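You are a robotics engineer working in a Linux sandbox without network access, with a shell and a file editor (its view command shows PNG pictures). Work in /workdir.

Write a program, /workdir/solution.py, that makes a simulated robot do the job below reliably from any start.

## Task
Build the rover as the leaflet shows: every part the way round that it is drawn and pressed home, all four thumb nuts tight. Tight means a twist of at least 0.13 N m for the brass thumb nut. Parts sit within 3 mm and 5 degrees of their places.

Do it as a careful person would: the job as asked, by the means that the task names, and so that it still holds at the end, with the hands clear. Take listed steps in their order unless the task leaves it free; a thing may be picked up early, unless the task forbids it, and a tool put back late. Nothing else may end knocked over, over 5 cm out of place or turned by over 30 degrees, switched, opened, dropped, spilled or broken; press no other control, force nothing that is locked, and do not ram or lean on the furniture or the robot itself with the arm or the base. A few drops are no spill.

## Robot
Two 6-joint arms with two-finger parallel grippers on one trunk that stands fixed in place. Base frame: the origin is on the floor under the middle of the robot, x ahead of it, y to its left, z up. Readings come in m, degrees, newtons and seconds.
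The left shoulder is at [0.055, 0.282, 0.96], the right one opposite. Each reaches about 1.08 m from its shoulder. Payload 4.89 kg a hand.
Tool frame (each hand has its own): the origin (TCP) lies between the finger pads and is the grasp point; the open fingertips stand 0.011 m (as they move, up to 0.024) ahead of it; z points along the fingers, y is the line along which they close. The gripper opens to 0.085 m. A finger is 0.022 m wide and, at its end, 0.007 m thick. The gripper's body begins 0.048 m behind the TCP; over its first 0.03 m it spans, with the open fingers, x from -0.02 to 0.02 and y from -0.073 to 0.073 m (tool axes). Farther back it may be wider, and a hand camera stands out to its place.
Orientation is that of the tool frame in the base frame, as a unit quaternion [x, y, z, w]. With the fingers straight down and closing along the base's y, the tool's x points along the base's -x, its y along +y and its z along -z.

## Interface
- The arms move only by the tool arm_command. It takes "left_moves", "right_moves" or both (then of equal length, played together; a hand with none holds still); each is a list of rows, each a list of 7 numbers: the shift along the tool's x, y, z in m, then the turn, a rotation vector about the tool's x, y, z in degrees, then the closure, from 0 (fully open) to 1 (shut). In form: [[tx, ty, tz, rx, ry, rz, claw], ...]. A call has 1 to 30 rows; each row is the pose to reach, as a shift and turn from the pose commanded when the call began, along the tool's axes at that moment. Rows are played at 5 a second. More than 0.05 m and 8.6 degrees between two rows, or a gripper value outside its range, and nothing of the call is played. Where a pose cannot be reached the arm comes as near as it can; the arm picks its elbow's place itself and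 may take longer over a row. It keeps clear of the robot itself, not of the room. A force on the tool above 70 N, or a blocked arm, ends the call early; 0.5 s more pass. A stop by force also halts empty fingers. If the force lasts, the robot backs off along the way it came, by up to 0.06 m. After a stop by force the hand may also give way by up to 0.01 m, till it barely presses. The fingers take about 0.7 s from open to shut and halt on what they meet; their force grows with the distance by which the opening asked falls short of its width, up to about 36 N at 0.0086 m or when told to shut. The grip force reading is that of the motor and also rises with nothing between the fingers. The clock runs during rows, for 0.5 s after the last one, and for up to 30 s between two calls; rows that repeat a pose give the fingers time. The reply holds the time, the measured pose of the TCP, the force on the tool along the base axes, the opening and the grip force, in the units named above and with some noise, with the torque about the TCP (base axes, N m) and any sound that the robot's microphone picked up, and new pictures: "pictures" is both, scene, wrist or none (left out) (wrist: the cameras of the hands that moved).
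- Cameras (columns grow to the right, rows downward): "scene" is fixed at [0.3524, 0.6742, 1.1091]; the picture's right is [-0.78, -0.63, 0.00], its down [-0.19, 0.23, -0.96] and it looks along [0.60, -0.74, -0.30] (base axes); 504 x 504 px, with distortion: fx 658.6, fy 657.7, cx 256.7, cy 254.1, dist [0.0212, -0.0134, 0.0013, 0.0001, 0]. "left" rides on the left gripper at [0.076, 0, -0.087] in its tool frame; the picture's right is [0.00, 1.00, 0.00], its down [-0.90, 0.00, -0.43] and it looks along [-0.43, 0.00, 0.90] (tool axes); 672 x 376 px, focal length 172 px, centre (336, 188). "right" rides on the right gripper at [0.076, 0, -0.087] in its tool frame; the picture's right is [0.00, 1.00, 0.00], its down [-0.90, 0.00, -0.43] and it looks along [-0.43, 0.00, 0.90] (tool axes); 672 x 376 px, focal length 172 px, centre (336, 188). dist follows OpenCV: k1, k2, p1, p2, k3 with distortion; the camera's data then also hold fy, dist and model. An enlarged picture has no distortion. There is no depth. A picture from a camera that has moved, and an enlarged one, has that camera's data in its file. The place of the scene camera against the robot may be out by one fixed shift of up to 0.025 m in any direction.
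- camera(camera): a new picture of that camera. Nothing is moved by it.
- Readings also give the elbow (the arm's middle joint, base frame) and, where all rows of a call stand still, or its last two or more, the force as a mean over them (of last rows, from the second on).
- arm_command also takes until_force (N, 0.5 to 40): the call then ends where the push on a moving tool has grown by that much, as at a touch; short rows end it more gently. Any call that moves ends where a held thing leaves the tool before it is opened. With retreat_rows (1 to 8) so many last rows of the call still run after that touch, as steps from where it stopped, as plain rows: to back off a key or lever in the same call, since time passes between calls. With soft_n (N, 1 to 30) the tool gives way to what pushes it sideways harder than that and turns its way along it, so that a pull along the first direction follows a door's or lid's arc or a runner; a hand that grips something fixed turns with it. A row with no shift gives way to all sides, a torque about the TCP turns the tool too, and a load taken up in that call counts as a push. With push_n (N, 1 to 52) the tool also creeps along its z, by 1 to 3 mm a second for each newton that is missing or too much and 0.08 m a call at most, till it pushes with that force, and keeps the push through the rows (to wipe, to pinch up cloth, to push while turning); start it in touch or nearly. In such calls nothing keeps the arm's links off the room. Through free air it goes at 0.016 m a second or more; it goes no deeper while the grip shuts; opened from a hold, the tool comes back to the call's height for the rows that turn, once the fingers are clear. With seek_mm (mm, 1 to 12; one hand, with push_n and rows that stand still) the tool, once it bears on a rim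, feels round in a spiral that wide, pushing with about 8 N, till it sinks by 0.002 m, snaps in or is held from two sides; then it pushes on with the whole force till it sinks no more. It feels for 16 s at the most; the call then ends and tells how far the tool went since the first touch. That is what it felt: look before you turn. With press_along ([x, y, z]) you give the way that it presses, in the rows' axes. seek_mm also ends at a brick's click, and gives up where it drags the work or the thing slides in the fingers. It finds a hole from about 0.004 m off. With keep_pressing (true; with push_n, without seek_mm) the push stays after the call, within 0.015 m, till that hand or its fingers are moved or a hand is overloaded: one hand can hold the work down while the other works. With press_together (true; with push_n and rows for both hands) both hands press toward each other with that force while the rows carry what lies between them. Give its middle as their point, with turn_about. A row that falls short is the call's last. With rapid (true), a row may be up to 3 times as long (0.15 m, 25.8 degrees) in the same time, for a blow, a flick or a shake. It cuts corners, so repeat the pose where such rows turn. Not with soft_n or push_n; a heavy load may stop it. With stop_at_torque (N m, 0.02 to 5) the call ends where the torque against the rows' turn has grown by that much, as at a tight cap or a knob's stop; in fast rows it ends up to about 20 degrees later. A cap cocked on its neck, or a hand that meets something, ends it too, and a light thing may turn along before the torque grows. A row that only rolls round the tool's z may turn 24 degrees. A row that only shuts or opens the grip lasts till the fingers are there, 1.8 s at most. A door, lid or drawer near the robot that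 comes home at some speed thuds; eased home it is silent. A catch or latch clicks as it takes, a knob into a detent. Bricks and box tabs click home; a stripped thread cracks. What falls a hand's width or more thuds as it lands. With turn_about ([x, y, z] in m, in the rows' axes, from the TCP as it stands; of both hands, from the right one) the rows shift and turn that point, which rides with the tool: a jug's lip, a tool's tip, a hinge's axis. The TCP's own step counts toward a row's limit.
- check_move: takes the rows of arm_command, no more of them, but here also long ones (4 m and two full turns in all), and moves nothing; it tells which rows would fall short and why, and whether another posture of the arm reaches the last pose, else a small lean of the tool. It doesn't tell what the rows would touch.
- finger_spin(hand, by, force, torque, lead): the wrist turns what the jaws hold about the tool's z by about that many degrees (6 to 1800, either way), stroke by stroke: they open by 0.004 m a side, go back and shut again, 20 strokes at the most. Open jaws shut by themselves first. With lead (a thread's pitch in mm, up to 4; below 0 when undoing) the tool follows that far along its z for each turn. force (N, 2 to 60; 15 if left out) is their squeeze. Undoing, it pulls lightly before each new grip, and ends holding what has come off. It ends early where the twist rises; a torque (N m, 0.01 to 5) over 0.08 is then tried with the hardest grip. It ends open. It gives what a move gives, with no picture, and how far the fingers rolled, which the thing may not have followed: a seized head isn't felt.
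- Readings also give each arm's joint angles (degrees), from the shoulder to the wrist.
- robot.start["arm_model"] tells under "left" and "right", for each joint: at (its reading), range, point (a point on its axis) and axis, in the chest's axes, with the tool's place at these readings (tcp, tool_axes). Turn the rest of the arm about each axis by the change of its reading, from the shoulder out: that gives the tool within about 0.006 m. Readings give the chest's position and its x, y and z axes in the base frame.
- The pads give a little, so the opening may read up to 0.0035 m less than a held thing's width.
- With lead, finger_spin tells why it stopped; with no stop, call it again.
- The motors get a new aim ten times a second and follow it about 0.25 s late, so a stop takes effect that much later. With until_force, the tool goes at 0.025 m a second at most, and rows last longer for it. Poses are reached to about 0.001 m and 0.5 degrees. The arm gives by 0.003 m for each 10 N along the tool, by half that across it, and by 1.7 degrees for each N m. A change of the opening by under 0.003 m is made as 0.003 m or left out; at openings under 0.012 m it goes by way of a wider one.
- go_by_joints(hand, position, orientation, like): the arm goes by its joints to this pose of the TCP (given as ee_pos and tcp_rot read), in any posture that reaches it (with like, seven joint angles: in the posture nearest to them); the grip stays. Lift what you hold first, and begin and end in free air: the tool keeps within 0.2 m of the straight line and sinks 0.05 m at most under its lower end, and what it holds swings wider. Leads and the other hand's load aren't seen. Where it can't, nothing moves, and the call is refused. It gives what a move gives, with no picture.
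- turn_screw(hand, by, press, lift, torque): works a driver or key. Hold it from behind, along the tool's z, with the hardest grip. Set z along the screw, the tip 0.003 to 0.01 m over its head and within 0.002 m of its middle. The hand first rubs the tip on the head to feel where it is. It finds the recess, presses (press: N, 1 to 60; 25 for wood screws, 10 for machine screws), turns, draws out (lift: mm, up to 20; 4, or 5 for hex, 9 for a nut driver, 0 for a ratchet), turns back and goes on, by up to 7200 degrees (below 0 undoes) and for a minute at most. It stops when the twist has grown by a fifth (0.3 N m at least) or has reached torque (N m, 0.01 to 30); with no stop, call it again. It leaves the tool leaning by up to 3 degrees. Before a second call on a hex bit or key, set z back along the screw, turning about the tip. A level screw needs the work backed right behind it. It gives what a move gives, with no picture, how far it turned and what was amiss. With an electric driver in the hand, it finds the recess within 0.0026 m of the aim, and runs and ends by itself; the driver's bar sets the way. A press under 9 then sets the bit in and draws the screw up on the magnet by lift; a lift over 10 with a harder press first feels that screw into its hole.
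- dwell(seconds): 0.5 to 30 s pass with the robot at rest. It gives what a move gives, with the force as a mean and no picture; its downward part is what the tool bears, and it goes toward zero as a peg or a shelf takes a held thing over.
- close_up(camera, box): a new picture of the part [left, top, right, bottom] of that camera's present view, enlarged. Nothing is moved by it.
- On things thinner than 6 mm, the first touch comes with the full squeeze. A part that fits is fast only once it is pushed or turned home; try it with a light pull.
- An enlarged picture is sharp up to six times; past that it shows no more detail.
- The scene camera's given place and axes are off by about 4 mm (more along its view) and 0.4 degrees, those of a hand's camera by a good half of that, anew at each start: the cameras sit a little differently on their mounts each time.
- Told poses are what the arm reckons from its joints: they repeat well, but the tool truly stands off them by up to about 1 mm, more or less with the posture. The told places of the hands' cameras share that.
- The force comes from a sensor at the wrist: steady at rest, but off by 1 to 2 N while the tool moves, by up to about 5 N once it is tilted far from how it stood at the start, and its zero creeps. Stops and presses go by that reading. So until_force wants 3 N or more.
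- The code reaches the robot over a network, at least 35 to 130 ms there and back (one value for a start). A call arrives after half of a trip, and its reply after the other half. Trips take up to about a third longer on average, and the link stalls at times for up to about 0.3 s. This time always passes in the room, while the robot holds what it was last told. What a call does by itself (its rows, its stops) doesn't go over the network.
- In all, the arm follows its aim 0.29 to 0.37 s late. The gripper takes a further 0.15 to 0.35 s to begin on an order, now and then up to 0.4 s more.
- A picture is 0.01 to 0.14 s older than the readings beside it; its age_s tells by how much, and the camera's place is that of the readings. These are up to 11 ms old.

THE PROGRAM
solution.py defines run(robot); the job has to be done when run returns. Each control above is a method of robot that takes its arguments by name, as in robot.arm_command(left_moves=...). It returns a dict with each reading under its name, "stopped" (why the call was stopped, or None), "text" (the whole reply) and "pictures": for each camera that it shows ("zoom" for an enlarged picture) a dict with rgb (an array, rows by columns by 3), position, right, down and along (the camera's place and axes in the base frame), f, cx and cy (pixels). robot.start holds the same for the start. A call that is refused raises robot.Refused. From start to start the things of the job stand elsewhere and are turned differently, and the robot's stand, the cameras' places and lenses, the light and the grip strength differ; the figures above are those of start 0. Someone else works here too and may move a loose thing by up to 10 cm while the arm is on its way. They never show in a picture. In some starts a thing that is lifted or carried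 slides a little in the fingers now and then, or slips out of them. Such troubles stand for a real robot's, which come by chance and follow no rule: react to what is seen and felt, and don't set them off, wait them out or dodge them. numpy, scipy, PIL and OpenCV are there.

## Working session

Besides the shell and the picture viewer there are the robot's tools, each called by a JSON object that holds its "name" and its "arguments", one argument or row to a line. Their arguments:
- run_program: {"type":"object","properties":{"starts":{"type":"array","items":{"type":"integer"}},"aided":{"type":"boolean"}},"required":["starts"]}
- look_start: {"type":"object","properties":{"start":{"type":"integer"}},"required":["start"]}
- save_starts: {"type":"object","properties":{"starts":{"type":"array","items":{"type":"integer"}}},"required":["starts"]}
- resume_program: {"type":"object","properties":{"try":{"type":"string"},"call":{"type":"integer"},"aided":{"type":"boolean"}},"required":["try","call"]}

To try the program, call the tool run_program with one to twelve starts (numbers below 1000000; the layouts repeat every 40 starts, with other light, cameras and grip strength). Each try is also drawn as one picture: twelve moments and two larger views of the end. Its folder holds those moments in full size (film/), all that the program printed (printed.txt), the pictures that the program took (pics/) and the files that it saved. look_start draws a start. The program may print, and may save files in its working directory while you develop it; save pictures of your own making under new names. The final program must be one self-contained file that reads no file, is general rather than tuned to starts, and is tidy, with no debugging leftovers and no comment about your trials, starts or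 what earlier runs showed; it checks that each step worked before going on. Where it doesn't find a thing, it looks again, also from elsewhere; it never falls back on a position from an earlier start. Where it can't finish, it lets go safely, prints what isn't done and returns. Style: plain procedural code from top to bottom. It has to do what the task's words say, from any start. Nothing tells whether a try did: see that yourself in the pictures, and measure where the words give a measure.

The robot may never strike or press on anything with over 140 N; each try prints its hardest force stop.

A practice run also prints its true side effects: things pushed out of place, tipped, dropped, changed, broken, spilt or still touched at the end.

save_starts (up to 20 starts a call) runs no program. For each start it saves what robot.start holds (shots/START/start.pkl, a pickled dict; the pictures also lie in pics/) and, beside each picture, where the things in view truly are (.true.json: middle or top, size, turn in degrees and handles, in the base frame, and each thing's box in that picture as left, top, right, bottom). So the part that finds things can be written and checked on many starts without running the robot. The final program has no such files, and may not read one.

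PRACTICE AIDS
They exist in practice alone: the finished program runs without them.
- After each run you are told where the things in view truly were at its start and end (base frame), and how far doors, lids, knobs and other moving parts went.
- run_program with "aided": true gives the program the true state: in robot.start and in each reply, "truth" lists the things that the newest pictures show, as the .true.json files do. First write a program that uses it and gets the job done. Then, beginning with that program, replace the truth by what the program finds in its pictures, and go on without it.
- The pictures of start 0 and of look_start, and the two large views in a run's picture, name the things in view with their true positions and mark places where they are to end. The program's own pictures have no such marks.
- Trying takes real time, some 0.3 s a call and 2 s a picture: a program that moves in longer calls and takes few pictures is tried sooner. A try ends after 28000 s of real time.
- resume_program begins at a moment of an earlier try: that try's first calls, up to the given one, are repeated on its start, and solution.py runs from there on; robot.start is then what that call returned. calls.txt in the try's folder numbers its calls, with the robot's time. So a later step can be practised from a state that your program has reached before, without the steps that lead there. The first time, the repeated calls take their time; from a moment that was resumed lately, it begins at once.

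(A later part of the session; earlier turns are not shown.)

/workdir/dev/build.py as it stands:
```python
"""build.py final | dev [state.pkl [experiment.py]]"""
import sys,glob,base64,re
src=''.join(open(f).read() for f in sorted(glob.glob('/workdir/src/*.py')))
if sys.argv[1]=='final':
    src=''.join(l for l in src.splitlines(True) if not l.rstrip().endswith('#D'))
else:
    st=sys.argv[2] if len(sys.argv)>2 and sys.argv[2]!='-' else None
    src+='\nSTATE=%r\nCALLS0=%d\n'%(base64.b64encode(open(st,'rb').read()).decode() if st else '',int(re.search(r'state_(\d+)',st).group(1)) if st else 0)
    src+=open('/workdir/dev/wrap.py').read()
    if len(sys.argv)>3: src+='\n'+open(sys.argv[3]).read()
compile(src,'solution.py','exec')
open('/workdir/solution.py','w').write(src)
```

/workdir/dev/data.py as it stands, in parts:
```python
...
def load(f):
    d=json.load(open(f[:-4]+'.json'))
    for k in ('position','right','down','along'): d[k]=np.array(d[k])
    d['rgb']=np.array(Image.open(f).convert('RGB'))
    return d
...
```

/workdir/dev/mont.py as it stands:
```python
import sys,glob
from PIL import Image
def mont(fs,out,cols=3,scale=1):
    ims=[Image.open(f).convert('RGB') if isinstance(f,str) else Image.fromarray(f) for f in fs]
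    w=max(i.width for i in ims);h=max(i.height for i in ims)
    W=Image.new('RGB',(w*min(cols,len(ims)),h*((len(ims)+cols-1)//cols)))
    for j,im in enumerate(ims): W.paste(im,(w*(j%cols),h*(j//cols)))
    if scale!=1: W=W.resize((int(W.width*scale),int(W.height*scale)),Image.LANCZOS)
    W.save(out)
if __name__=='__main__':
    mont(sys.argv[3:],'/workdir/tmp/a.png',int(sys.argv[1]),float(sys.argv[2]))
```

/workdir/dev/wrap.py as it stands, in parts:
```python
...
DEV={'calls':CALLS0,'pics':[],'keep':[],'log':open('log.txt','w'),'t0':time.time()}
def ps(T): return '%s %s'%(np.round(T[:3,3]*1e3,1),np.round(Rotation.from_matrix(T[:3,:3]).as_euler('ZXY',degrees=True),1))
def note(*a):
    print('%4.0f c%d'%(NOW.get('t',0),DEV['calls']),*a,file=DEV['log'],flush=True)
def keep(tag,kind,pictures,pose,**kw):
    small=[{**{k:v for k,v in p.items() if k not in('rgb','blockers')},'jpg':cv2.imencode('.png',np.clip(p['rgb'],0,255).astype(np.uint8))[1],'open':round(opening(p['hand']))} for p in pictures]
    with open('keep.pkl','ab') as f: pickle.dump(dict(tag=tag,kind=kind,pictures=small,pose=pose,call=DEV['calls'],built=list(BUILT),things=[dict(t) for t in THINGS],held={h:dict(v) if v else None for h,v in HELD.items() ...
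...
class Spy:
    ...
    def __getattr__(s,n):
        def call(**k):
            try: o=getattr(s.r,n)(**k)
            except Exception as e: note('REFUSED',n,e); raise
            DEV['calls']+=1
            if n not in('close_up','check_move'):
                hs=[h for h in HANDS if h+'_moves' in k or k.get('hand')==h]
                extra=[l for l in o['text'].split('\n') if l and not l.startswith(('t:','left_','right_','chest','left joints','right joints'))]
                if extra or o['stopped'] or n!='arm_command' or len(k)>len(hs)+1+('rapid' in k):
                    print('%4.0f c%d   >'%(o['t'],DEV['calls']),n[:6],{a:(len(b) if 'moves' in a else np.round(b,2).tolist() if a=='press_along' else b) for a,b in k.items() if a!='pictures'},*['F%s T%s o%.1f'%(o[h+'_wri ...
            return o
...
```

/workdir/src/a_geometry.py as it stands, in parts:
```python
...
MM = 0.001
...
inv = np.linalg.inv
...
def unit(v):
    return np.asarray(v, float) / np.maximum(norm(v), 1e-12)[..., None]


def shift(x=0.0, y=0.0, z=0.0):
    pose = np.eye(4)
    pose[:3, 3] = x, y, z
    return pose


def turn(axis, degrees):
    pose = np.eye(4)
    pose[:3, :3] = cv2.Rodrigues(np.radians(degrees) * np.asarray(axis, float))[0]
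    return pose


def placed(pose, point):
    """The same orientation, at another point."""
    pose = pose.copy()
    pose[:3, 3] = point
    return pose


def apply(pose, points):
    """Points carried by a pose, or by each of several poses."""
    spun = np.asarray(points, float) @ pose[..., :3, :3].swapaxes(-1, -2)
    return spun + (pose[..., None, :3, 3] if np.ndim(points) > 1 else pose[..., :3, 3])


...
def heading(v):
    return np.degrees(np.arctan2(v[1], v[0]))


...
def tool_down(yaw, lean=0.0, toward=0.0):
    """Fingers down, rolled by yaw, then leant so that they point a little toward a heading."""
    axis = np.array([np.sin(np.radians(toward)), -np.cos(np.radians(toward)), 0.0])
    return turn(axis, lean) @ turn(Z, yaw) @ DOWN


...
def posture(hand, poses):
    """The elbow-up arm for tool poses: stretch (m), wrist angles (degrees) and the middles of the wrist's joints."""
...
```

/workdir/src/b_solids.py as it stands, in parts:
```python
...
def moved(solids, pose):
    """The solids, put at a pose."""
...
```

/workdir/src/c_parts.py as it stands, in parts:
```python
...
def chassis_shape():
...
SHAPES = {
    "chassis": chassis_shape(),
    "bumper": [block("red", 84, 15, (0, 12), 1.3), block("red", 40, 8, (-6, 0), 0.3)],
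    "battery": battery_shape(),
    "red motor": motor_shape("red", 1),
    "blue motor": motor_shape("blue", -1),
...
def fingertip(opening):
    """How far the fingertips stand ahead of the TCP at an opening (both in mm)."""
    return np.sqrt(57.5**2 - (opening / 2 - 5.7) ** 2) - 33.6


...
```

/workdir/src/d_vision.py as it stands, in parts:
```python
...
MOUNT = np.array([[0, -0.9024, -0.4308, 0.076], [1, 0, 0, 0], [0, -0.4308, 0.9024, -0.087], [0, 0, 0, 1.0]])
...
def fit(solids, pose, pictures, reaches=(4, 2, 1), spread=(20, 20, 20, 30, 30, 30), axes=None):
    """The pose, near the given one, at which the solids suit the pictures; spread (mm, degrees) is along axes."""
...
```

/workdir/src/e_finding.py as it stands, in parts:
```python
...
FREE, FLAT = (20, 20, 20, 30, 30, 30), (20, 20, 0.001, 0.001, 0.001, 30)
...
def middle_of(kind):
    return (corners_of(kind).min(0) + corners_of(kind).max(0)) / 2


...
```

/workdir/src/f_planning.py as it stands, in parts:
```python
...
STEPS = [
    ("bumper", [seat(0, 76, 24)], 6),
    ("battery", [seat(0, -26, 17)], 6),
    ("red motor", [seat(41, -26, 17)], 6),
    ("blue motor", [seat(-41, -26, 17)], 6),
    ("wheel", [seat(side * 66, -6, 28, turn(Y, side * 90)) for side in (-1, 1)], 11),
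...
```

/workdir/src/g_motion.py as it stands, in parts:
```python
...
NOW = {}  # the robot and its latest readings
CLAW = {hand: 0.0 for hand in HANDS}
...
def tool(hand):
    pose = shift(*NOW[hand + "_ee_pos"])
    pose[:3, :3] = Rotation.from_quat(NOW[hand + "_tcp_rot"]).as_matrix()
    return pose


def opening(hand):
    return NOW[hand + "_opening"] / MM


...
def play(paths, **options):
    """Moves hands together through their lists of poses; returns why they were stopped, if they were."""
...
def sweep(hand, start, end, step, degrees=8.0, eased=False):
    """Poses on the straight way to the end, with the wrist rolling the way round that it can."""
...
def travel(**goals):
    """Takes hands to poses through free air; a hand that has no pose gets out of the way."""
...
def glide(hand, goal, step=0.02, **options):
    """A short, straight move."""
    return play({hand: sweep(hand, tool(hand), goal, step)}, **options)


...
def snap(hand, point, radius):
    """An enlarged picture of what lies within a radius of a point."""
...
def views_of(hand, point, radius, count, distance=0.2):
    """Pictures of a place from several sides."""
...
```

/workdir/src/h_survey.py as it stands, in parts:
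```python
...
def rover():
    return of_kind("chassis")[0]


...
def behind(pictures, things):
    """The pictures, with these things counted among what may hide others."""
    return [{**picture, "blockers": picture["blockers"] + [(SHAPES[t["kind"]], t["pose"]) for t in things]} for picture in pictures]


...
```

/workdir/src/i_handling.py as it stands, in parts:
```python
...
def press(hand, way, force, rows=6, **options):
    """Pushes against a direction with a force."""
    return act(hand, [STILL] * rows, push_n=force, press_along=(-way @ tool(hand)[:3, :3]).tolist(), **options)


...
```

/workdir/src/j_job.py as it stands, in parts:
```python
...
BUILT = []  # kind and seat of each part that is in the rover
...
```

```bash
cd /workdir; cat runs/015_start34/log.txt | cut -c1-330
```

```text
  37 c46 examine chassis [650.6  40.1 740. ] [85.5 -0.   0. ] -> [648.7  40.5 740. ] [85.4 -0.   0. ] [0.55]
  37 c46 site [2.03 2.03 2.03] [608.5  27.8 740. ] [-0.  0.  0.] 5.593354485221715
  44 c48 pick chassis left width 32 37.0 last look [-0.2  0.2 -0.1] [-0.  0.  0.] 0.25
  50 c52   > arm_co {'left_moves': 6, 'until_force': 6} F[0.3, -2.0, -0.1] T[0.3, 0.04, 0.0] o36.8 
  51 c53 gripped [0.4 0.4 0.4] [0.3 0.4 0.3] 32.0
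  56 c56 hold chassis [-0.2 -0.2 -0.2] [ 0.2  0.2 -0.2] 0.23
  59 c57   > arm_co {'left_moves': 12, 'until_force': 3.5} F[0.0, -0.9, 0.4] T[0.07, -0.11, 0.03] o32.0 stopped in row 12 (left hand): the force on the tool changed by as much as was asked; the commanded pose now lies on the row's line, as far along as the tool got
  59 c57 put down [ 0.6 -0.4  0. ] [-0.  0.  0.]
  62 c59 === MARK chassis cpu 6 real 78
  68 c63 examine bumper [633.6 -87.1 749.6] [-166.4   87.7 -178.6] -> [633.6 -87.7 747.7] [-152.6   87.1  167.8] [0.64 0.64]
  68 c63 plan right 18.3 None tilts [30, 60] [ 11.2 -19.3   3. ] [ 30. -90.   0.]
  97 c65 pick bumper right width 18 23.0 last look [ 0.2  0.3 -0.4] [-0.  0.  0.] 0.71
 103 c69   > arm_co {'right_moves': 6, 'until_force': 6} F[0.4, -1.0, 1.9] T[0.04, 0.18, 0.1] o22.8 
 105 c70 gripped [-0.   0.2  0. ] [-0.1  0.3 -0.1] 18.4
 109 c73 hold bumper [-0.6 -0.2 -0.1] [-0.1  0.1 -0.5] 0.72
 113 c74   > arm_co {'right_moves': 12, 'until_force': 3.5} F[-2.5, 0.2, -0.5] T[0.05, -0.07, 0.03] o18.4 stopped in row 12 (right hand): the force on the tool changed by as much as was asked; the commanded pose now lies on the row's line, as far along as the tool got
 113 c74 put down [ 0.2 -0.1 -1.3] [-0.  0.  0.]
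 116 c76 === MARK staged cpu 33 real 158
 122 c80 examine bumper [498.8  10.7 780.7] [ 90.2   0.2 -90. ] -> [498.3  10.9 781. ] [ 88.2  -0.1 -90.3] [0.68]
 122 c80 plan left 6.6 1 tilts [60, 30] [ 5.2  0.  27.1] [-180.    0.  150.]
 128 c82 pick bumper left width 15 29 last look [ 0.2  0.1 -0.3] [-0.  0.  0.] 0.68
 130 c83   > arm_co {'left_moves': 8, 'until_force': 6} F[-1.7, -3.5, 0.0] T[0.27, -0.18, -0.14] o28.8 
 132 c84 gripped [-0.7  0.5 -0.1] [-0.  -0.1 -0. ] 15.2
 133 c85 === MARK held cpu 35 real 178
 136 c87 hold bumper [0.9 0.2 0.4] [ 0.1 -0.   0.5] 0.82
 136 c88 rover [608.2  27.1 739.6] [-0.2  0.   0. ] 0.64
 138 c90 hold bumper [ 0.4 -0.1  0.2] [ 0.1  0.  -0.2] 0.79
 138 c91 rover [608.2  27.2 739.4] [-0.2  0.  -0. ] 0.54
 138 c91 lined up [ 0.05  0.1  10.72]
 140 c92   > arm_co {'left_moves': 5, 'until_force': 12} F[0.4, -1.5, 3.0] T[0.06, -0.2, 0.15] o14.8 
 140 c92 went in [ 0.31 -0.35  0.53] [0.4, -1.5, 3.0]
 142 c93   > arm_co {'left_moves': 6, 'push_n': 35, 'press_along': [0.51, 0.0, 0.86]} F[-0.2, 3.5, 29.2] T[-0.11, -0.21, 0.14] o16.8 
 142 c93 pressed [  1.61   0.37 -11.89] [-0.2, 3.5, 29.2]
 147 c96 rover [607.2  27.6 739.7] [-0.1 -0.   0. ] 0.29
 147 c97 seated [-0.   0.   1.2] [-0.1 -0.  -0.2] 0.14
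 147 c97 === MARK bumper cpu 36 real 203
 152 c101 examine battery [543.  359.3 747.2] [90.5 -0.7 -0.6] -> [541.9 359.9 744.8] [90.4  1.1  0.3] [0.61]
 152 c101 plan left 5.0 0 tilts [0, 0] [-0.   0.  27.9] [ -0.   0. 180.]
 157 c103 pick battery left width 48 57.0 last look [ 0.3 -0.  -0.3] [-0.  0.  0.] 0.71
 160 c104   > arm_co {'left_moves': 8, 'until_force': 6} F[0.1, -1.9, 0.4] T[0.28, 0.0, -0.02] o56.4 
 162 c105 gripped [ 0.2  0.5 -0.2] [0.2 0.1 0.2] 48.0
 163 c106 === MARK held cpu 37 real 225
 166 c108 hold battery [ 0.3  0.3 -0.3] [ 0.1 -0.  -1.4] 0.70
 166 c109 rover [607.4  23.2 740. ] [-0.2  0.1 -0. ] 0.53
 168 c111 hold battery [ 0.2  0.2 -0.1] [ 0.  -0.2 -1. ] 0.72
 168 c112 rover [607.5  23.3 740. ] [-0.2  0.1 -0.1] 0.53
 172 c115 lined up [-0.74  0.62 10.88]
 174 c116   > arm_co {'left_moves': 5, 'until_force': 12} F[0.7, -0.9, 2.6] T[0.2, 0.09, -0.02] o48.0 
 174 c116 went in [-0.28  0.08  0.37] [0.7, -0.9, 2.6]
 176 c117   > arm_co {'left_moves': 6, 'push_n': 35, 'press_along': [-0.03, 0.0, 1.0]} F[-8.1, 3.5, 33.4] T[0.46, -0.13, 0.09] o48.0 
 176 c117 pressed [ 0.1  -0.07 -0.04] [-8.1, 3.5, 33.4]
 180 c120 rover [607.6  22.8 740.3] [-0.2  0.1 -0.1] 0.47
 180 c121 seated [ 0.2  0.1 -0.1] [-0.4  0.4  0.9] 0.73
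 180 c121 === MARK battery cpu 38 real 255
 186 c125 examine red motor [528.7 241.2 746.8] [90.5  0.  -0.7] -> [528.6 241.7 744.4] [90.6 -0.8  0.1] [0.72]
 186 c125 plan left 4.6 0 tilts [15, 15] [-0.  27.8 32.5] [-90.   0. 165.]
 190 c127 pick red motor left width 19.0 33.0 last look [ 0.5  0.1 -0.2] [-0.  0.  0.] 0.76
 192 c128   > arm_co {'left_moves': 8, 'until_force': 6} F[-0.5, -1.1, -0.6] T[0.12, -0.09, 0.05] o32.4 
 194 c129 gripped [ 0.5 -0.2 -0.1] [0.  0.  0.1] 18.8
 195 c130 === MARK held cpu 40 real 275
 198 c132 hold red motor [-0.2 -0.1 -0.3] [ 0.1  0.1 -0.9] 0.76
 198 c133 rover [607.8  23.4 740.2] [-0.2 -0.   0.1] 0.62
 200 c135 hold red motor [ 0.3 -0.3 -0.2] [ 0.  -0.   0.2] 0.73
 200 c136 rover [607.9  23.4 739.9] [-0.2 -0.1  0. ] 0.56
 200 c136 lined up [ 0.31  0.2  11.07]
 202 c137   > arm_co {'left_moves': 5, 'until_force': 12} F[-0.1, -0.1, 3.2] T[-0.08, 0.15, -0.03] o18.8 
 202 c137 went in [ 0.46 -0.04  0.88] [-0.1, -0.1, 3.2]
 204 c138   > arm_co {'left_moves': 6, 'push_n': 35, 'press_along': [0.25, -0.01, 0.97]} F[-5.7, 1.4, 35.0] T[-0.13, 0.57, -0.03] o18.8 heard: snap
 204 c138 pressed [ 0.96 -0.31 -0.5 ] [-5.7, 1.4, 35.0]
 208 c141 rover [608.9  24.1 740.1] [-0.2 -0.1  0. ] 0.18
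 208 c142 seated [-0.   0.   0.1] [-0.1 -0.4 -0. ] 0.78
 208 c142 === MARK red motor cpu 41 real 312
 214 c146 examine blue motor [ 593.2 -158.7  746.3] [82.1  0.8  1.1] -> [ 593.7 -159.5  744.7] [82.3 -0.   0.4] [0.69]
 214 c146 plan left 4.1 0 tilts [15, 15] [ 0.   0.2 32.5] [ -90.    0. -165.]
 219 c148 pick blue motor left width 19.0 33.0 last look [-1.8  0.9  0.5] [-0.  0.  0.] 0.70
 221 c149   > arm_co {'left_moves': 8, 'until_force': 6} F[0.9, -1.6, 1.2] T[0.24, 0.06, -0.06] o32.4 
 223 c150 gripped [0.8 0.2 0.1] [-0.3  0.2  0. ] 19.2
 224 c151 === MARK held cpu 43 real 335
 227 c153 hold blue motor [-0.3 -0.1  0.1] [-0.2  0.2 -0.6] 0.70
 227 c154 rover [609.2  23.8 740.2] [-0.2 -0.1  0. ] 0.53
 229 c156 hold blue motor [-0.1 -0.1 -0.1] [ 0.1  0.  -0.1] 0.73
 229 c157 rover [609.   23.7 740.1] [-0.2 -0.  -0. ] 0.52
 232 c159 lined up [ 0.06  0.25 10.91]
 234 c160   > arm_co {'left_moves': 5, 'until_force': 12} F[-0.9, -1.2, 5.4] T[0.3, 0.0, 0.01] o19.2 
 234 c160 went in [0.16 0.25 1.41] [-0.9, -1.2, 5.4]
 236 c161   > arm_co {'left_moves': 6, 'push_n': 35, 'press_along': [-0.27, -0.0, 0.96]} F[-7.9, 4.0, 34.8] T[0.89, 0.17, 0.1] o18.8 heard: snap
 236 c161 pressed [ 0.31  0.28 -0.67] [-7.9, 4.0, 34.8]
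 240 c164 rover [609.1  23.2 740.5] [-0.4  0.  -0. ] 0.22
 240 c165 seated [0.  0.  0.3] [-0.  -0.8  0.4] 0.78
 240 c165 === MARK blue motor cpu 44 real 365
 240 c165 END cpu 44 real 365
```

View /workdir/runs/015_start34/film.png

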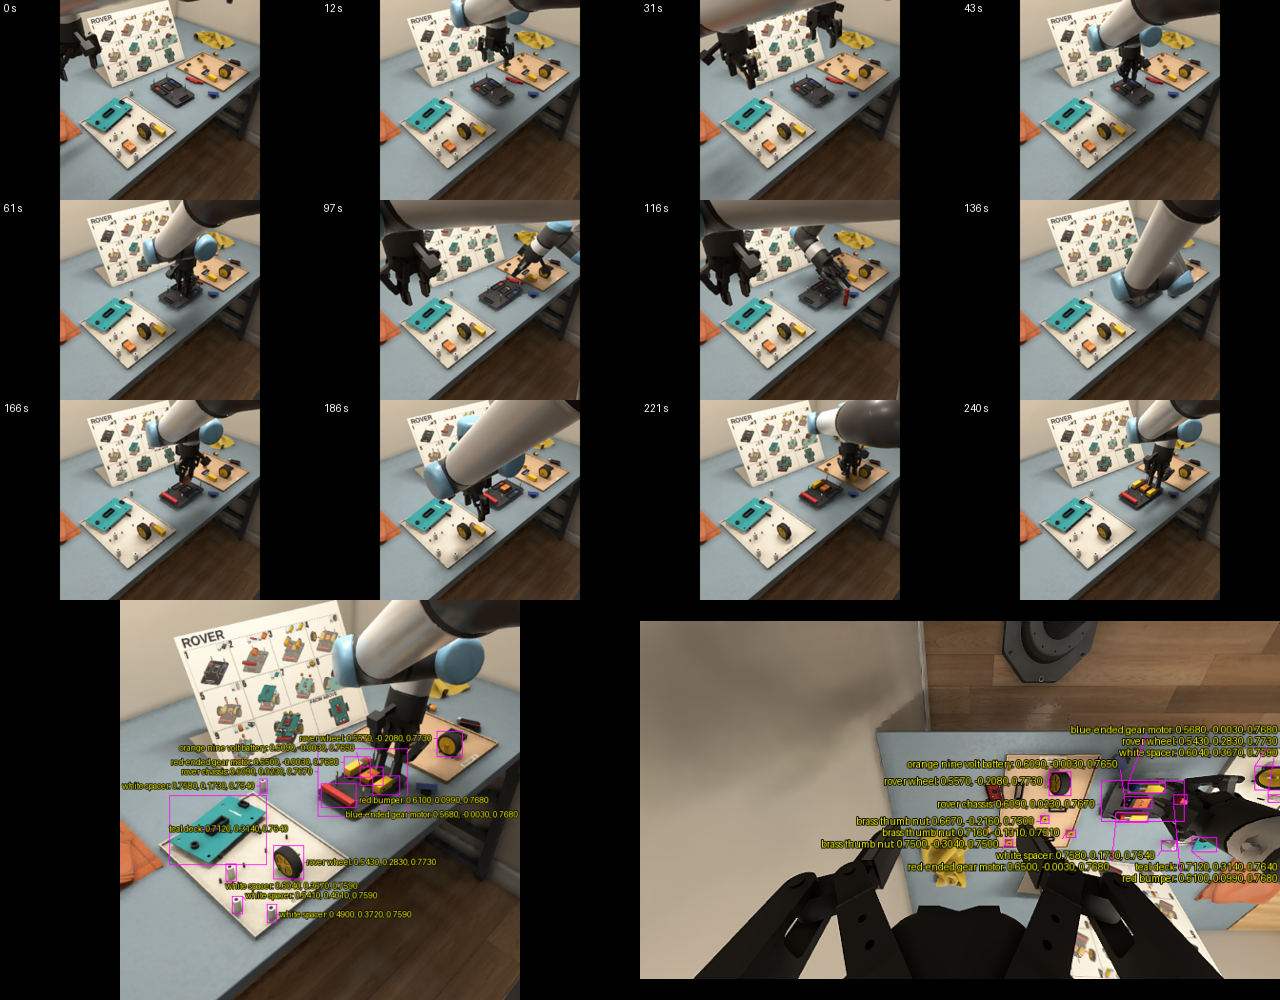

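```bash
cd /workdir; cat > dev/x1.py <<'E'
def experiment(**k):
    CLAW['left']=1.0; DEV['calls']=56
    T=tool('left')
    glide('left',placed(T,[T[0,3],0.05,1.10]),0.04)
    C=np.eye(4); z=unit([0,1,0.45]); x=np.array([-1.,0,0]); C[:3,:3]=np.stack([np.cross(np.cross(z,x),z),np.cross(z,x),z],1)
    goal=placed(turn(X,90)@tool_down(90),[0.6,-0.22,0.92])
    note(posture('right',goal))
    play({'right':sweep('right',tool('right'),goal,0.04)})
    note(ps(tool('right')),ps(tool('right')@MOUNT))
    NOW['robot'].camera(camera='right')
    snap('right',tool('left')[:3,3]-[0,0,.03],0.07)
    NOW['robot'].camera(camera='scene')
    NOW['robot'].close_up(camera='right',box=[280,60,392,172])
    NOW['robot'].close_up(camera='right',box=[280,60,342,172])
E
python dev/build.py dev runs/014_start34/state_42.pkl dev/x1.py
```

```text
(no output)
```

{"name": "resume_program", "arguments": {
  "try": "015_start34",
  "call": 56
}}

```text
start 34: the program ran to its end; ended at 64 s after 3 calls; force stops 0; side effects: rv chassis is still touched; picture: runs/016_start34/film.png
truly, at the start (base frame, m): rover chassis middle [0.649, 0.04, 0.767], turned -95.0 degrees; orange nine volt battery middle [0.543, 0.36, 0.753], turned -89.0 degrees; white spacer middle [0.758, 0.173, 0.754], turned -2.0 degrees; white spacer middle [0.541, 0.401, 0.759], turned 148.0 degrees; white spacer middle [0.604, 0.367, 0.759], turned -52.0 degrees; white spacer middle [0.49, 0.372, 0.759], turned 84.0 degrees; teal deck middle [0.712, 0.314, 0.764], turned 12.0 degrees; red-ended gear motor middle [0.529, 0.242, 0.756], turned -89.0 degrees; rover wheel middle [0.543, 0.283, 0.773], turned -91.0 degrees; blue-ended gear motor middle [0.592, -0.159, 0.756], turned -98.0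 degrees; rover wheel middle [0.557, -0.208, 0.773], turned -92.0 degrees; red bumper middle [0.633, -0.09, 0.747], turned 15.0 degrees; brass thumb nut middle [0.716, -0.131, 0.751], turned -70.0 degrees; brass thumb nut middle [0.667, -0.216, 0.75], turned -62.0 degrees; brass thumb nut middle [0.718, -0.248, 0.75], turned 65.0 degrees; brass thumb nut middle [0.75, -0.304, 0.75], turned 171.0 degrees
truly, at the end (base frame, m): rover chassis middle [0.608, 0.062, 1.085], turned 180.0 degrees; orange nine volt battery middle [0.543, 0.36, 0.753], turned -89.0 degrees; white spacer middle [0.758, 0.173, 0.754], turned -2.0 degrees; white spacer middle [0.541, 0.401, 0.759], turned 148.0 degrees; white spacer middle [0.604, 0.367, 0.759], turned -52.0 degrees; white spacer middle [0.49, 0.372, 0.759], turned 84.0 degrees; teal deck middle [0.712, 0.314, 0.764], turned 12.0 degrees; red-ended gear motor middle [0.529, 0.242, 0.756], turned -89.0 degrees; rover wheel middle [0.543, 0.283, 0.773], turned -91.0 degrees; blue-ended gear motor middle [0.592, -0.159, 0.756], turned -98.0 degrees; rover wheel middle [0.557, -0.208, 0.773], turned -92.0 degrees; red bumper middle [0.633, -0.09, 0.747], turned 15.0 degrees; brass thumb nut middle [0.716, -0.131, 0.751], turned -70.0 degrees; brass thumb nut middle [0.667, -0.216, 0.75], turned -62.0 degrees; brass thumb nut middle [0.718, -0.248, 0.75], turned 65.0 degrees; brass thumb nut middle [0.75, -0.304, 0.75], turned 171.0 degrees
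len(b) if 'moves' in a else np.round(b,2).tolist() if a=='press_along' else b) for a,b in k.items() if a!='pictures'},*['F%s T%s o%.1f'%(o[h+'_wrist_force'],o[h+'_torque'],o[h+'_opening']*1e3) for h in hs],' | '.join(extra),file=DEV['log'],flush=True)
                           ~^^^^^
KeyError: 't'
```

```bash
cd /workdir; sed -i "s/if n not in('close_up','check_move'):/if n not in('close_up','check_move','camera'):/" dev/wrap.py; sed -i "s/    NOW\['robot'\].camera(camera='scene')/    NOW['robot'].camera(camera='scene')/" dev/x1.py; python dev/build.py dev runs/014_start34/state_42.pkl dev/x1.py; ls runs/016_start34/pics; head -c 900 runs/016_start34/log.txt
```

```text
068_zoom.json
068_zoom.png
072_right.json
072_right.png
  58 c57 {'stretch': np.float64(0.5282120786199422), 'yaw': np.float64(71.22884734106538), 'roll': np.float64(180.0), 'joints': array([[ 0.6 , -0.46,  0.92],
       [ 0.6 , -0.46,  1.02],
       [ 0.56, -0.58,  1.02]])}
  64 c58   > arm_co {'right_moves': 30} F[-0.9, -2.0, -0.2] T[0.27, -0.13, -0.06] o85.2 the right forearm leant on something, up to 32 N | stops so far: 1 | stopped in row 22 (right hand): the arm was blocked (forearm on something outside); the commanded pose is now the measured one
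  64 c58 [ 553.1 -311.   981.9] [-134.6  -38.8 -148. ] [ 616.8 -348.2 1070.8] [131.3  -5.1 141. ]
  64 c59 Traceback (most recent call last):
  File "solution.py", line 1643, in run
    NOW.update(robot.start,robot=Spy(robot),leaflet=ground_of(of_kind('leaflet'))); experiment(**extra)
                                                                                    ~~~~~~~~~~^^^^^^^^^
  File
```

{"name": "resume_program", "arguments": {
  "try": "015_start34",
  "call": 56
}}

```text
start 34: the program ran to its end; ended at 64 s after 7 calls; force stops 0; side effects: rv chassis is still touched; picture: runs/017_start34/film.png
truly, at the start (base frame, m): rover chassis middle [0.649, 0.04, 0.767], turned -95.0 degrees; orange nine volt battery middle [0.543, 0.36, 0.753], turned -89.0 degrees; white spacer middle [0.758, 0.173, 0.754], turned -2.0 degrees; white spacer middle [0.541, 0.401, 0.759], turned 148.0 degrees; white spacer middle [0.604, 0.367, 0.759], turned -52.0 degrees; white spacer middle [0.49, 0.372, 0.759], turned 84.0 degrees; teal deck middle [0.712, 0.314, 0.764], turned 12.0 degrees; red-ended gear motor middle [0.529, 0.242, 0.756], turned -89.0 degrees; rover wheel middle [0.543, 0.283, 0.773], turned -91.0 degrees; blue-ended gear motor middle [0.592, -0.159, 0.756], turned -98.0 degrees; rover wheel middle [0.557, -0.208, 0.773], turned -92.0 degrees; red bumper middle [0.633, -0.09, 0.747], turned 15.0 degrees; brass thumb nut middle [0.716, -0.131, 0.751], turned -70.0 degrees; brass thumb nut middle [0.667, -0.216, 0.75], turned -62.0 degrees; brass thumb nut middle [0.718, -0.248, 0.75], turned 65.0 degrees; brass thumb nut middle [0.75, -0.304, 0.75], turned 171.0 degrees
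truly, at the end (base frame, m): rover chassis middle [0.609, 0.062, 1.085], turned 180.0 degrees; orange nine volt battery middle [0.543, 0.36, 0.753], turned -89.0 degrees; white spacer middle [0.758, 0.173, 0.754], turned -2.0 degrees; white spacer middle [0.541, 0.401, 0.759], turned 148.0 degrees; white spacer middle [0.604, 0.367, 0.759], turned -52.0 degrees; white spacer middle [0.49, 0.372, 0.759], turned 84.0 degrees; teal deck middle [0.712, 0.314, 0.764], turned 12.0 degrees; red-ended gear motor middle [0.529, 0.242, 0.756], turned -89.0 degrees; rover wheel middle [0.543, 0.283, 0.773], turned -91.0 degrees; blue-ended gear motor middle [0.592, -0.159, 0.756], turned -98.0 degrees; rover wheel middle [0.557, -0.208, 0.773], turned -92.0 degrees; red bumper middle [0.633, -0.09, 0.747], turned 15.0 degrees; brass thumb nut middle [0.716, -0.131, 0.751], turned -70.0 degrees; brass thumb nut middle [0.667, -0.216, 0.75], turned -62.0 degrees; brass thumb nut middle [0.718, -0.248, 0.75], turned 65.0 degrees; brass thumb nut middle [0.75, -0.304, 0.75], turned 171.0 degrees
```

```bash
cd /workdir; ls runs/017_start34/pics; python dev/mont.py 3 0.66 $(ls runs/017_start34/pics/*.png | tail -5); python -c "
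from PIL import Image; import glob
print([Image.open(f).size for f in sorted(glob.glob('runs/017_start34/pics/*.png'))])"
```

```text
069_zoom.json
069_zoom.png
073_right.json
073_right.png
074_zoom.json
074_zoom.png
075_scene.json
075_scene.png
076_zoom.json
076_zoom.png
077_zoom.json
077_zoom.png
[(672, 376), (672, 376), (672, 376), (504, 504), (672, 376), (672, 376)]
```

View /workdir/tmp/a.png

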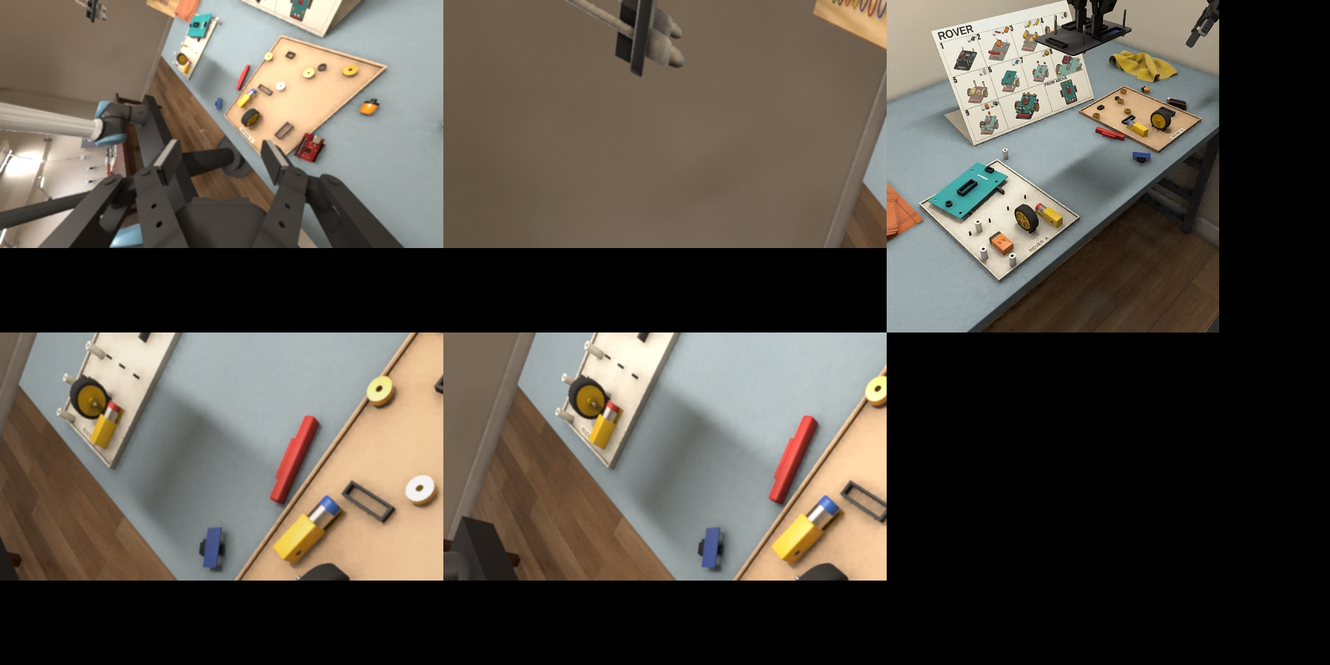

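```bash
cd /workdir; cat > dev/x1.py <<'E'
def experiment(**k):
    CLAW['left']=1.0; DEV['calls']=56
    T=tool('left'); p=pickle.loads(base64.b64decode(CAM))
    def shot():
        P=tool('left')[:3,3]-[0,0,.03]-p['position']; z=P@p['along']; u=p['cx']+p['f']*(P@p['right'])/z; v=p['cy']+p['f']*(P@p['down'])/z
        NOW['robot'].close_up(camera='scene',box=[float(x) for x in (u-110,max(0,v-110),u+110,max(0,v-110)+220)])
    for spin in (turn(Z,45),turn(Z,45)@turn(Y,40),turn(Z,45)@turn(Y,-40)):
        glide('left',placed(spin@T,[0.66,0.15,1.0]),0.04); shot()
E
python - <<'E'
import pickle,base64
s=pickle.load(open('/workdir/shots/34/start.pkl','rb'))['pictures']['scene']; s={k:v for k,v in s.items() if k!='rgb'}; print(s)
import numpy as np
s={k:np.array(v) if isinstance(v,list) else v for k,v in s.items()}
open('/workdir/dev/x1.py','a').write('CAM=%r\n'%base64.b64encode(pickle.dumps(s)).decode())
E
python dev/build.py dev runs/014_start34/state_42.pkl dev/x1.py
```

```text
{'position': array([0.1247, 0.6262, 1.3685]), 'right': array([-0.7038, -0.7104,  0.    ]), 'down': array([-0.4577,  0.4534, -0.7648]), 'along': array([ 0.5433, -0.5383, -0.6442]), 'f': 587.4, 'cx': 256.7, 'cy': 254.1, 'fy': 586.6, 'dist': array([ 0.0212, -0.0134,  0.0013,  0.0001,  0.    ]), 'model': 'radial', 'age_s': 0.045}
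```

{"name": "resume_program", "arguments": {
  "try": "015_start34",
  "call": 56
}}

```text
start 34: the program ran to its end; ended at 64 s after 6 calls; force stops 0; side effects: rv chassis is still touched; picture: runs/018_start34/film.png
truly, at the start (base frame, m): rover chassis middle [0.649, 0.04, 0.767], turned -95.0 degrees; orange nine volt battery middle [0.543, 0.36, 0.753], turned -89.0 degrees; white spacer middle [0.758, 0.173, 0.754], turned -2.0 degrees; white spacer middle [0.541, 0.401, 0.759], turned 148.0 degrees; white spacer middle [0.604, 0.367, 0.759], turned -52.0 degrees; white spacer middle [0.49, 0.372, 0.759], turned 84.0 degrees; teal deck middle [0.712, 0.314, 0.764], turned 12.0 degrees; red-ended gear motor middle [0.529, 0.242, 0.756], turned -89.0 degrees; rover wheel middle [0.543, 0.283, 0.773], turned -91.0 degrees; blue-ended gear motor middle [0.592, -0.159, 0.756], turned -98.0 degrees; rover wheel middle [0.557, -0.208, 0.773], turned -92.0 degrees; red bumper middle [0.633, -0.09, 0.747], turned 15.0 degrees; brass thumb nut middle [0.716, -0.131, 0.751], turned -70.0 degrees; brass thumb nut middle [0.667, -0.216, 0.75], turned -62.0 degrees; brass thumb nut middle [0.718, -0.248, 0.75], turned 65.0 degrees; brass thumb nut middle [0.75, -0.304, 0.75], turned 171.0 degrees
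truly, at the end (base frame, m): rover chassis middle [0.658, 0.165, 0.988], turned -135.0 degrees; orange nine volt battery middle [0.543, 0.36, 0.753], turned -89.0 degrees; white spacer middle [0.758, 0.173, 0.754], turned -2.0 degrees; white spacer middle [0.541, 0.401, 0.759], turned 148.0 degrees; white spacer middle [0.604, 0.367, 0.759], turned -52.0 degrees; white spacer middle [0.49, 0.372, 0.759], turned 84.0 degrees; teal deck middle [0.712, 0.314, 0.764], turned 12.0 degrees; red-ended gear motor middle [0.529, 0.242, 0.756], turned -89.0 degrees; rover wheel middle [0.543, 0.283, 0.773], turned -91.0 degrees; blue-ended gear motor middle [0.592, -0.159, 0.756], turned -98.0 degrees; rover wheel middle [0.557, -0.208, 0.773], turned -92.0 degrees; red bumper middle [0.633, -0.09, 0.747], turned 15.0 degrees; brass thumb nut middle [0.716, -0.131, 0.751], turned -70.0 degrees; brass thumb nut middle [0.667, -0.216, 0.75], turned -62.0 degrees; brass thumb nut middle [0.718, -0.248, 0.75], turned 65.0 degrees; brass thumb nut middle [0.75, -0.304, 0.75], turned 171.0 degrees
```

```bash
cd /workdir; python dev/mont.py 3 0.9 $(ls runs/018_start34/pics/*.png | tail -3)
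```

```text
(no output)
```

View /workdir/tmp/a.png

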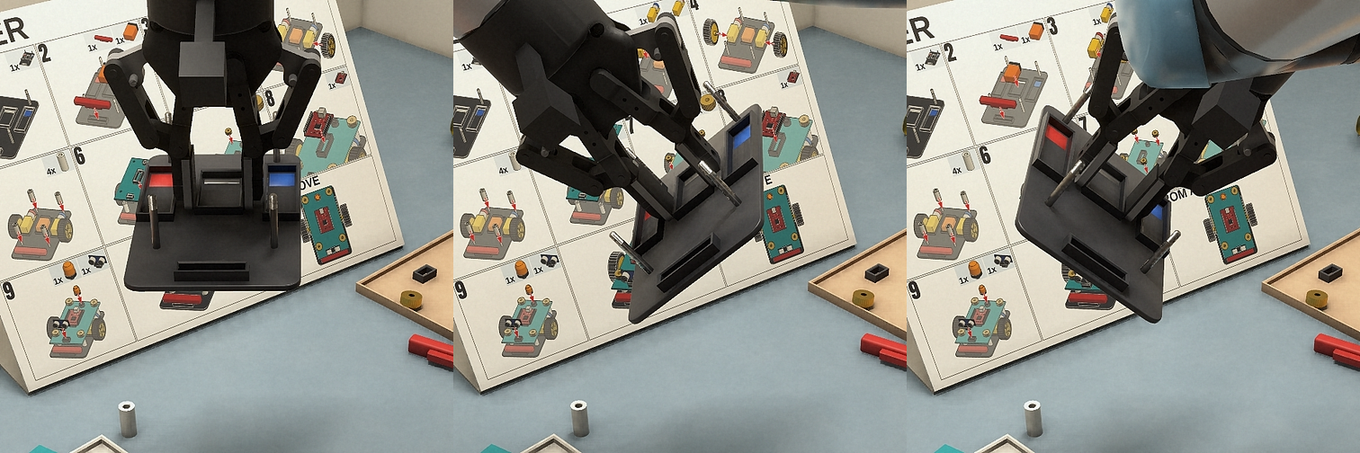

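```bash
cd /workdir; cat > dev/x1.py <<'E'
def experiment(**k):
    CLAW['left']=1.0; DEV['calls']=56
    T=tool('left')
    glide('left',placed(T,[0.6,0.12,1.0]),0.04)
    glide('left',placed(turn(X,-55)@turn(Z,90)@T,[0.6,0.12,1.0]),0.04)
    c=[tool_down(y,50,90) for y in (90,-90)]; g=min(c,key=lambda p:p[2,0])
    glide('right',placed(g,[0.6,-0.12,1.03]),0.04)
    NOW['robot'].camera(camera='right')
    snap('right',tool('left')[:3,3]+0.03*tool('left')[:3,2],0.09)
    note(ps(tool('left')))
E
python dev/build.py dev runs/014_start34/state_42.pkl dev/x1.py
```

```text
(no output)
```

{"name": "resume_program", "arguments": {
  "try": "015_start34",
  "call": 56
}}

```text
start 34: the program ran to its end; ended at 65 s after 5 calls; force stops 0; side effects: rv chassis is still touched; picture: runs/019_start34/film.png
truly, at the start (base frame, m): rover chassis middle [0.649, 0.04, 0.767], turned -95.0 degrees; orange nine volt battery middle [0.543, 0.36, 0.753], turned -89.0 degrees; white spacer middle [0.758, 0.173, 0.754], turned -2.0 degrees; white spacer middle [0.541, 0.401, 0.759], turned 148.0 degrees; white spacer middle [0.604, 0.367, 0.759], turned -52.0 degrees; white spacer middle [0.49, 0.372, 0.759], turned 84.0 degrees; teal deck middle [0.712, 0.314, 0.764], turned 12.0 degrees; red-ended gear motor middle [0.529, 0.242, 0.756], turned -89.0 degrees; rover wheel middle [0.543, 0.283, 0.773], turned -91.0 degrees; blue-ended gear motor middle [0.592, -0.159, 0.756], turned -98.0 degrees; rover wheel middle [0.557, -0.208, 0.773], turned -92.0 degrees; red bumper middle [0.633, -0.09, 0.747], turned 15.0 degrees; brass thumb nut middle [0.716, -0.131, 0.751], turned -70.0 degrees; brass thumb nut middle [0.667, -0.216, 0.75], turned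 -62.0 degrees; brass thumb nut middle [0.718, -0.248, 0.75], turned 65.0 degrees; brass thumb nut middle [0.75, -0.304, 0.75], turned 171.0 degrees
truly, at the end (base frame, m): rover chassis middle [0.589, 0.108, 0.992], turned -91.0 degrees; orange nine volt battery middle [0.543, 0.36, 0.753], turned -89.0 degrees; white spacer middle [0.758, 0.173, 0.754], turned -2.0 degrees; white spacer middle [0.541, 0.401, 0.759], turned 148.0 degrees; white spacer middle [0.604, 0.367, 0.759], turned -52.0 degrees; white spacer middle [0.49, 0.372, 0.759], turned 84.0 degrees; teal deck middle [0.712, 0.314, 0.764], turned 12.0 degrees; red-ended gear motor middle [0.529, 0.242, 0.756], turned -89.0 degrees; rover wheel middle [0.543, 0.283, 0.773], turned -91.0 degrees; blue-ended gear motor middle [0.592, -0.159, 0.756], turned -98.0 degrees; rover wheel middle [0.557, -0.208, 0.773], turned -92.0 degrees; red bumper middle [0.633, -0.09, 0.747], turned 15.0 degrees; brass thumb nut middle [0.667, -0.216, 0.75], turned -62.0 degrees; brass thumb nut middle [0.718, -0.248, 0.75], turned 65.0 degrees; brass thumb nut middle [0.75, -0.304, 0.75], turned 171.0 degrees; red driver board middle [0.591, -0.358, 0.752], turned -71.0 degrees
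```

```bash
cd /workdir; python dev/mont.py 2 1 $(ls runs/019_start34/pics/*.png | tail -2); cat runs/019_start34/log.txt | cut -c1-300
```

```text
  65 c61 [ 600.7  120.4 1000.4] [ -0.5 -55.3 179.1]
  65 c61 END cpu 1 real 21
```

View /workdir/tmp/a.png

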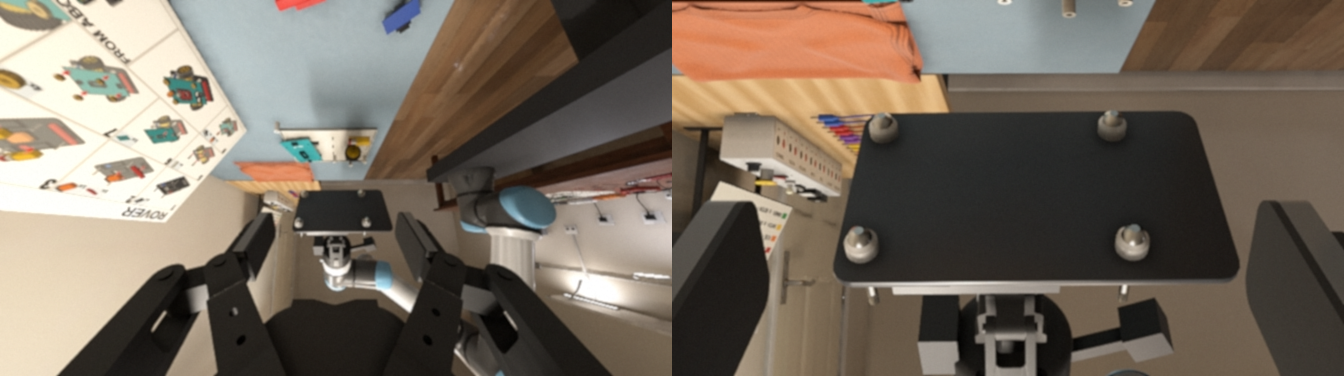

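```bash
cd /workdir
cat > dev/x1.py <<'E'
def tipat(point,width,yaw,tilt=0):
    T=rover()['pose']@turn(X,tilt)@tool_down(yaw); return placed(T,apply(rover()['pose'],np.array(point)*MM)-fingertip(width)*MM*T[:3,2])
def rel(h): return ps(inv(rover()['pose'])@tool(h)@shift(0,0,fingertip(opening(h))*MM))
def seated(h,kind,seat):
    P=apply(rover()['pose']@seat,middle_of(kind))
    pictures=views_of(h,P,0.05,2,0.18)
    save=SHAPES['chassis']; SHAPES['chassis']=chassis_shape()+[s for k,t in BUILT if k!=kind for s in moved(SHAPES[k],t)]
    R=fit(SHAPES['chassis'],rover()['pose'],behind(pictures,[dict(kind=kind,pose=rover()['pose']@seat)]),(3,1.5,1),(5,5,1,.2,.2,3))
    pose=fit(SHAPES[kind],R@seat,behind(pictures,[dict(kind='chassis',pose=R)]),(2,1.5,1),FREE); SHAPES['chassis']=save
    note('SEATED',kind,ps(inv(R@seat)@pose),'rover',ps(R)); rover()['pose']=placed(turn(Z,heading(R[:3,0])),R[:3,3]); keep('seated',kind,pictures,pose)
def experiment(**k):
    h='left'
    seated(h,'bumper',STEPS[0][1][0]); seated(h,'battery',STEPS[1][1][0])
    CLAW[h]=0.0; T=tipat((0,27,35),85,0,1.3)
    travel(left=shift(0,0,.02)@T); glide(h,shift(0,0,.002)@T,0.005); note(rel(h))
    for f in (10,20,30,40,52):
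        press(h,Z,f); note(f,rel(h))
    glide(h,shift(0,0,.04)@T)
    seated(h,'bumper',STEPS[0][1][0])
    CLAW[h]=1.0; T=tipat((0,-24,34),0,0)
    travel(left=shift(0,0,.02)@T); glide(h,shift(0,0,.002)@T,0.005); note(rel(h))
    for f in (10,30,40,52):
        press(h,Z,f); note(f,rel(h))
    glide(h,shift(0,0,.04)@T)
    seated(h,'battery',STEPS[1][1][0])
E
python dev/build.py dev runs/015_start34/state_121.pkl dev/x1.py
```

```text
(no output)
```

{"name": "resume_program", "arguments": {
  "try": "015_start34",
  "call": 121
}}

```text
start 34: the program ran to its end; ended at 233 s after 31 calls; force stops 0; side effects: none; picture: runs/020_start34/film.png
truly, at the start (base frame, m): rover chassis middle [0.649, 0.04, 0.767], turned -95.0 degrees; orange nine volt battery middle [0.543, 0.36, 0.753], turned -89.0 degrees; white spacer middle [0.758, 0.173, 0.754], turned -2.0 degrees; white spacer middle [0.541, 0.401, 0.759], turned 148.0 degrees; white spacer middle [0.604, 0.367, 0.759], turned -52.0 degrees; white spacer middle [0.49, 0.372, 0.759], turned 84.0 degrees; teal deck middle [0.712, 0.314, 0.764], turned 12.0 degrees; red-ended gear motor middle [0.529, 0.242, 0.756], turned -89.0 degrees; rover wheel middle [0.543, 0.283, 0.773], turned -91.0 degrees; blue-ended gear motor middle [0.592, -0.159, 0.756], turned -98.0 degrees; rover wheel middle [0.557, -0.208, 0.773], turned -92.0 degrees; red bumper middle [0.633, -0.09, 0.747], turned 15.0 degrees; brass thumb nut middle [0.716, -0.131, 0.751], turned -70.0 degrees; brass thumb nut middle [0.667, -0.216, 0.75], turned -62.0 degrees; brass thumb nut middle [0.718, -0.248, 0.75], turned 65.0 degrees; brass thumb nut middle [0.75, -0.304, 0.75], turned 171.0 degrees
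truly, at the end (base frame, m): rover chassis middle [0.586, 0.115, 0.767], turned 64.0 degrees; orange nine volt battery middle [0.542, 0.359, 0.753], turned -92.0 degrees; white spacer middle [0.758, 0.173, 0.754], turned -2.0 degrees; white spacer middle [0.541, 0.401, 0.759], turned 148.0 degrees; white spacer middle [0.604, 0.367, 0.759], turned -52.0 degrees; white spacer middle [0.49, 0.372, 0.759], turned 84.0 degrees; teal deck middle [0.712, 0.314, 0.764], turned 12.0 degrees; red-ended gear motor middle [0.529, 0.242, 0.756], turned -89.0 degrees; rover wheel middle [0.543, 0.283, 0.773], turned -92.0 degrees; blue-ended gear motor middle [0.592, -0.159, 0.756], turned -98.0 degrees; rover wheel middle [0.557, -0.208, 0.773], turned -92.0 degrees; red bumper middle [0.627, 0.087, 0.764], turned -105.0 degrees; brass thumb nut middle [0.716, -0.131, 0.751], turned -70.0 degrees; brass thumb nut middle [0.667, -0.216, 0.75], turned -62.0 degrees; brass thumb nut middle [0.718, -0.248, 0.75], turned 65.0 degrees; brass thumb nut middle [0.75, -0.304, 0.75], turned 171.0 degrees
```

```bash
cd /workdir; cat runs/020_start34/log.txt | cut -c1-300
```

```text
 190 c125 SEATED bumper [-0.2 -1.5 -1.5] [-1.  -7.8  2.2] rover [607.2  23.3 739.4] [ 0.7 -0.  -0. ]
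 194 c129 SEATED battery [2.4 0.9 1.3] [ -1.6   5.6 -11.3] rover [607.5  23.3 739.5] [ 1.1 -0.1  0.1]
 198 c131 [-0.1 26.4 38.3] [  0.2   1.4 179.9]
 200 c132   > arm_co {'left_moves': 6, 'push_n': 10, 'press_along': [0.0, -0.02, 1.0]} F[0.3, -1.9, -1.7] T[0.23, 0.02, 0.0] o88.8 
 200 c132 10 [ 0.2 26.6 15.5] [  0.2   1.4 179.9]
 202 c133   > arm_co {'left_moves': 6, 'push_n': 20, 'press_along': [0.0, -0.02, 1.0]} F[-3.8, 0.0, 17.5] T[0.0, 0.06, 0.0] o88.4 
 202 c133 20 [ 0.8 25.9  9.4] [  0.    1.  179.6]
 204 c134   > arm_co {'left_moves': 6, 'push_n': 30, 'press_along': [0.01, -0.02, 1.0]} F[-7.3, 2.2, 28.7] T[-0.07, 0.09, -0.01] o88.4 
 204 c134 30 [ 0.9 25.8  9.3] [  0.2   0.8 179.8]
 206 c135   > arm_co {'left_moves': 6, 'push_n': 40, 'press_along': [0.0, -0.01, 1.0]} F[-9.5, 3.5, 38.1] T[-0.03, 0.16, 0.0] o88.4 
 206 c135 40 [ 1.  25.7  9.2] [  0.2   0.8 179.6]
 208 c136   > arm_co {'left_moves': 6, 'push_n': 52, 'press_along': [0.01, -0.01, 1.0]} F[-10.1, 3.0, 48.7] T[0.03, 0.28, 0.0] o88.4 
 208 c136 52 [ 1.3 25.6  9.2] [  0.2   0.8 179.5]
 214 c141 SEATED bumper [-0.2  1.7  0.9] [ 0.5  3.  -1.7] rover [607.9  23.7 739.1] [ 1.8  0.  -0. ]
 217 c142   > arm_co {'left_moves': 12, 'rapid': True} F[-0.4, -1.5, 0.7] T[0.22, -0.07, -0.01] o0.0 heard: thud
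 219 c143 [  0.1 -24.4  36.1] [  -0.1   -0.5 -179.9]
 221 c144   > arm_co {'left_moves': 6, 'push_n': 10, 'press_along': [-0.0, 0.01, 1.0]} F[0.3, -0.8, 0.2] T[0.12, 0.05, -0.02] o0.0 
 221 c144 10 [ -0.1 -24.   11.6] [  -0.1   -0.5 -179.9]
 223 c145   > arm_co {'left_moves': 6, 'push_n': 30, 'press_along': [-0.0, 0.01, 1.0]} F[-8.3, 3.2, 29.5] T[0.38, 0.11, 0.01] o0.0 
 223 c145 30 [  0.4 -24.2   1.2] [   0.    -0.1 -179.9]
 225 c146   > arm_co {'left_moves': 6, 'push_n': 40, 'press_along': [-0.0, 0.0, 1.0]} F[-11.2, 5.8, 40.8] T[0.36, 0.22, 0.0] o0.0 
 225 c146 40 [  0.4 -24.2   1.1] [   0.    -0.1 -179.9]
 227 c147   > arm_co {'left_moves': 6, 'push_n': 52, 'press_along': [-0.0, 0.0, 1.0]} F[-14.1, 7.7, 52.0] T[0.39, 0.3, 0.0] o0.0 
 227 c147 52 [  0.4 -24.2   1.1] [   0.    -0.1 -179.9]
 232 c152 SEATED battery [-1.6 -0.6  0.1] [ 1.6 -2.2  6.1] rover [607.8  24.4 739.2] [1.9 0.  0.1]
 232 c152 END cpu 2 real 241
```

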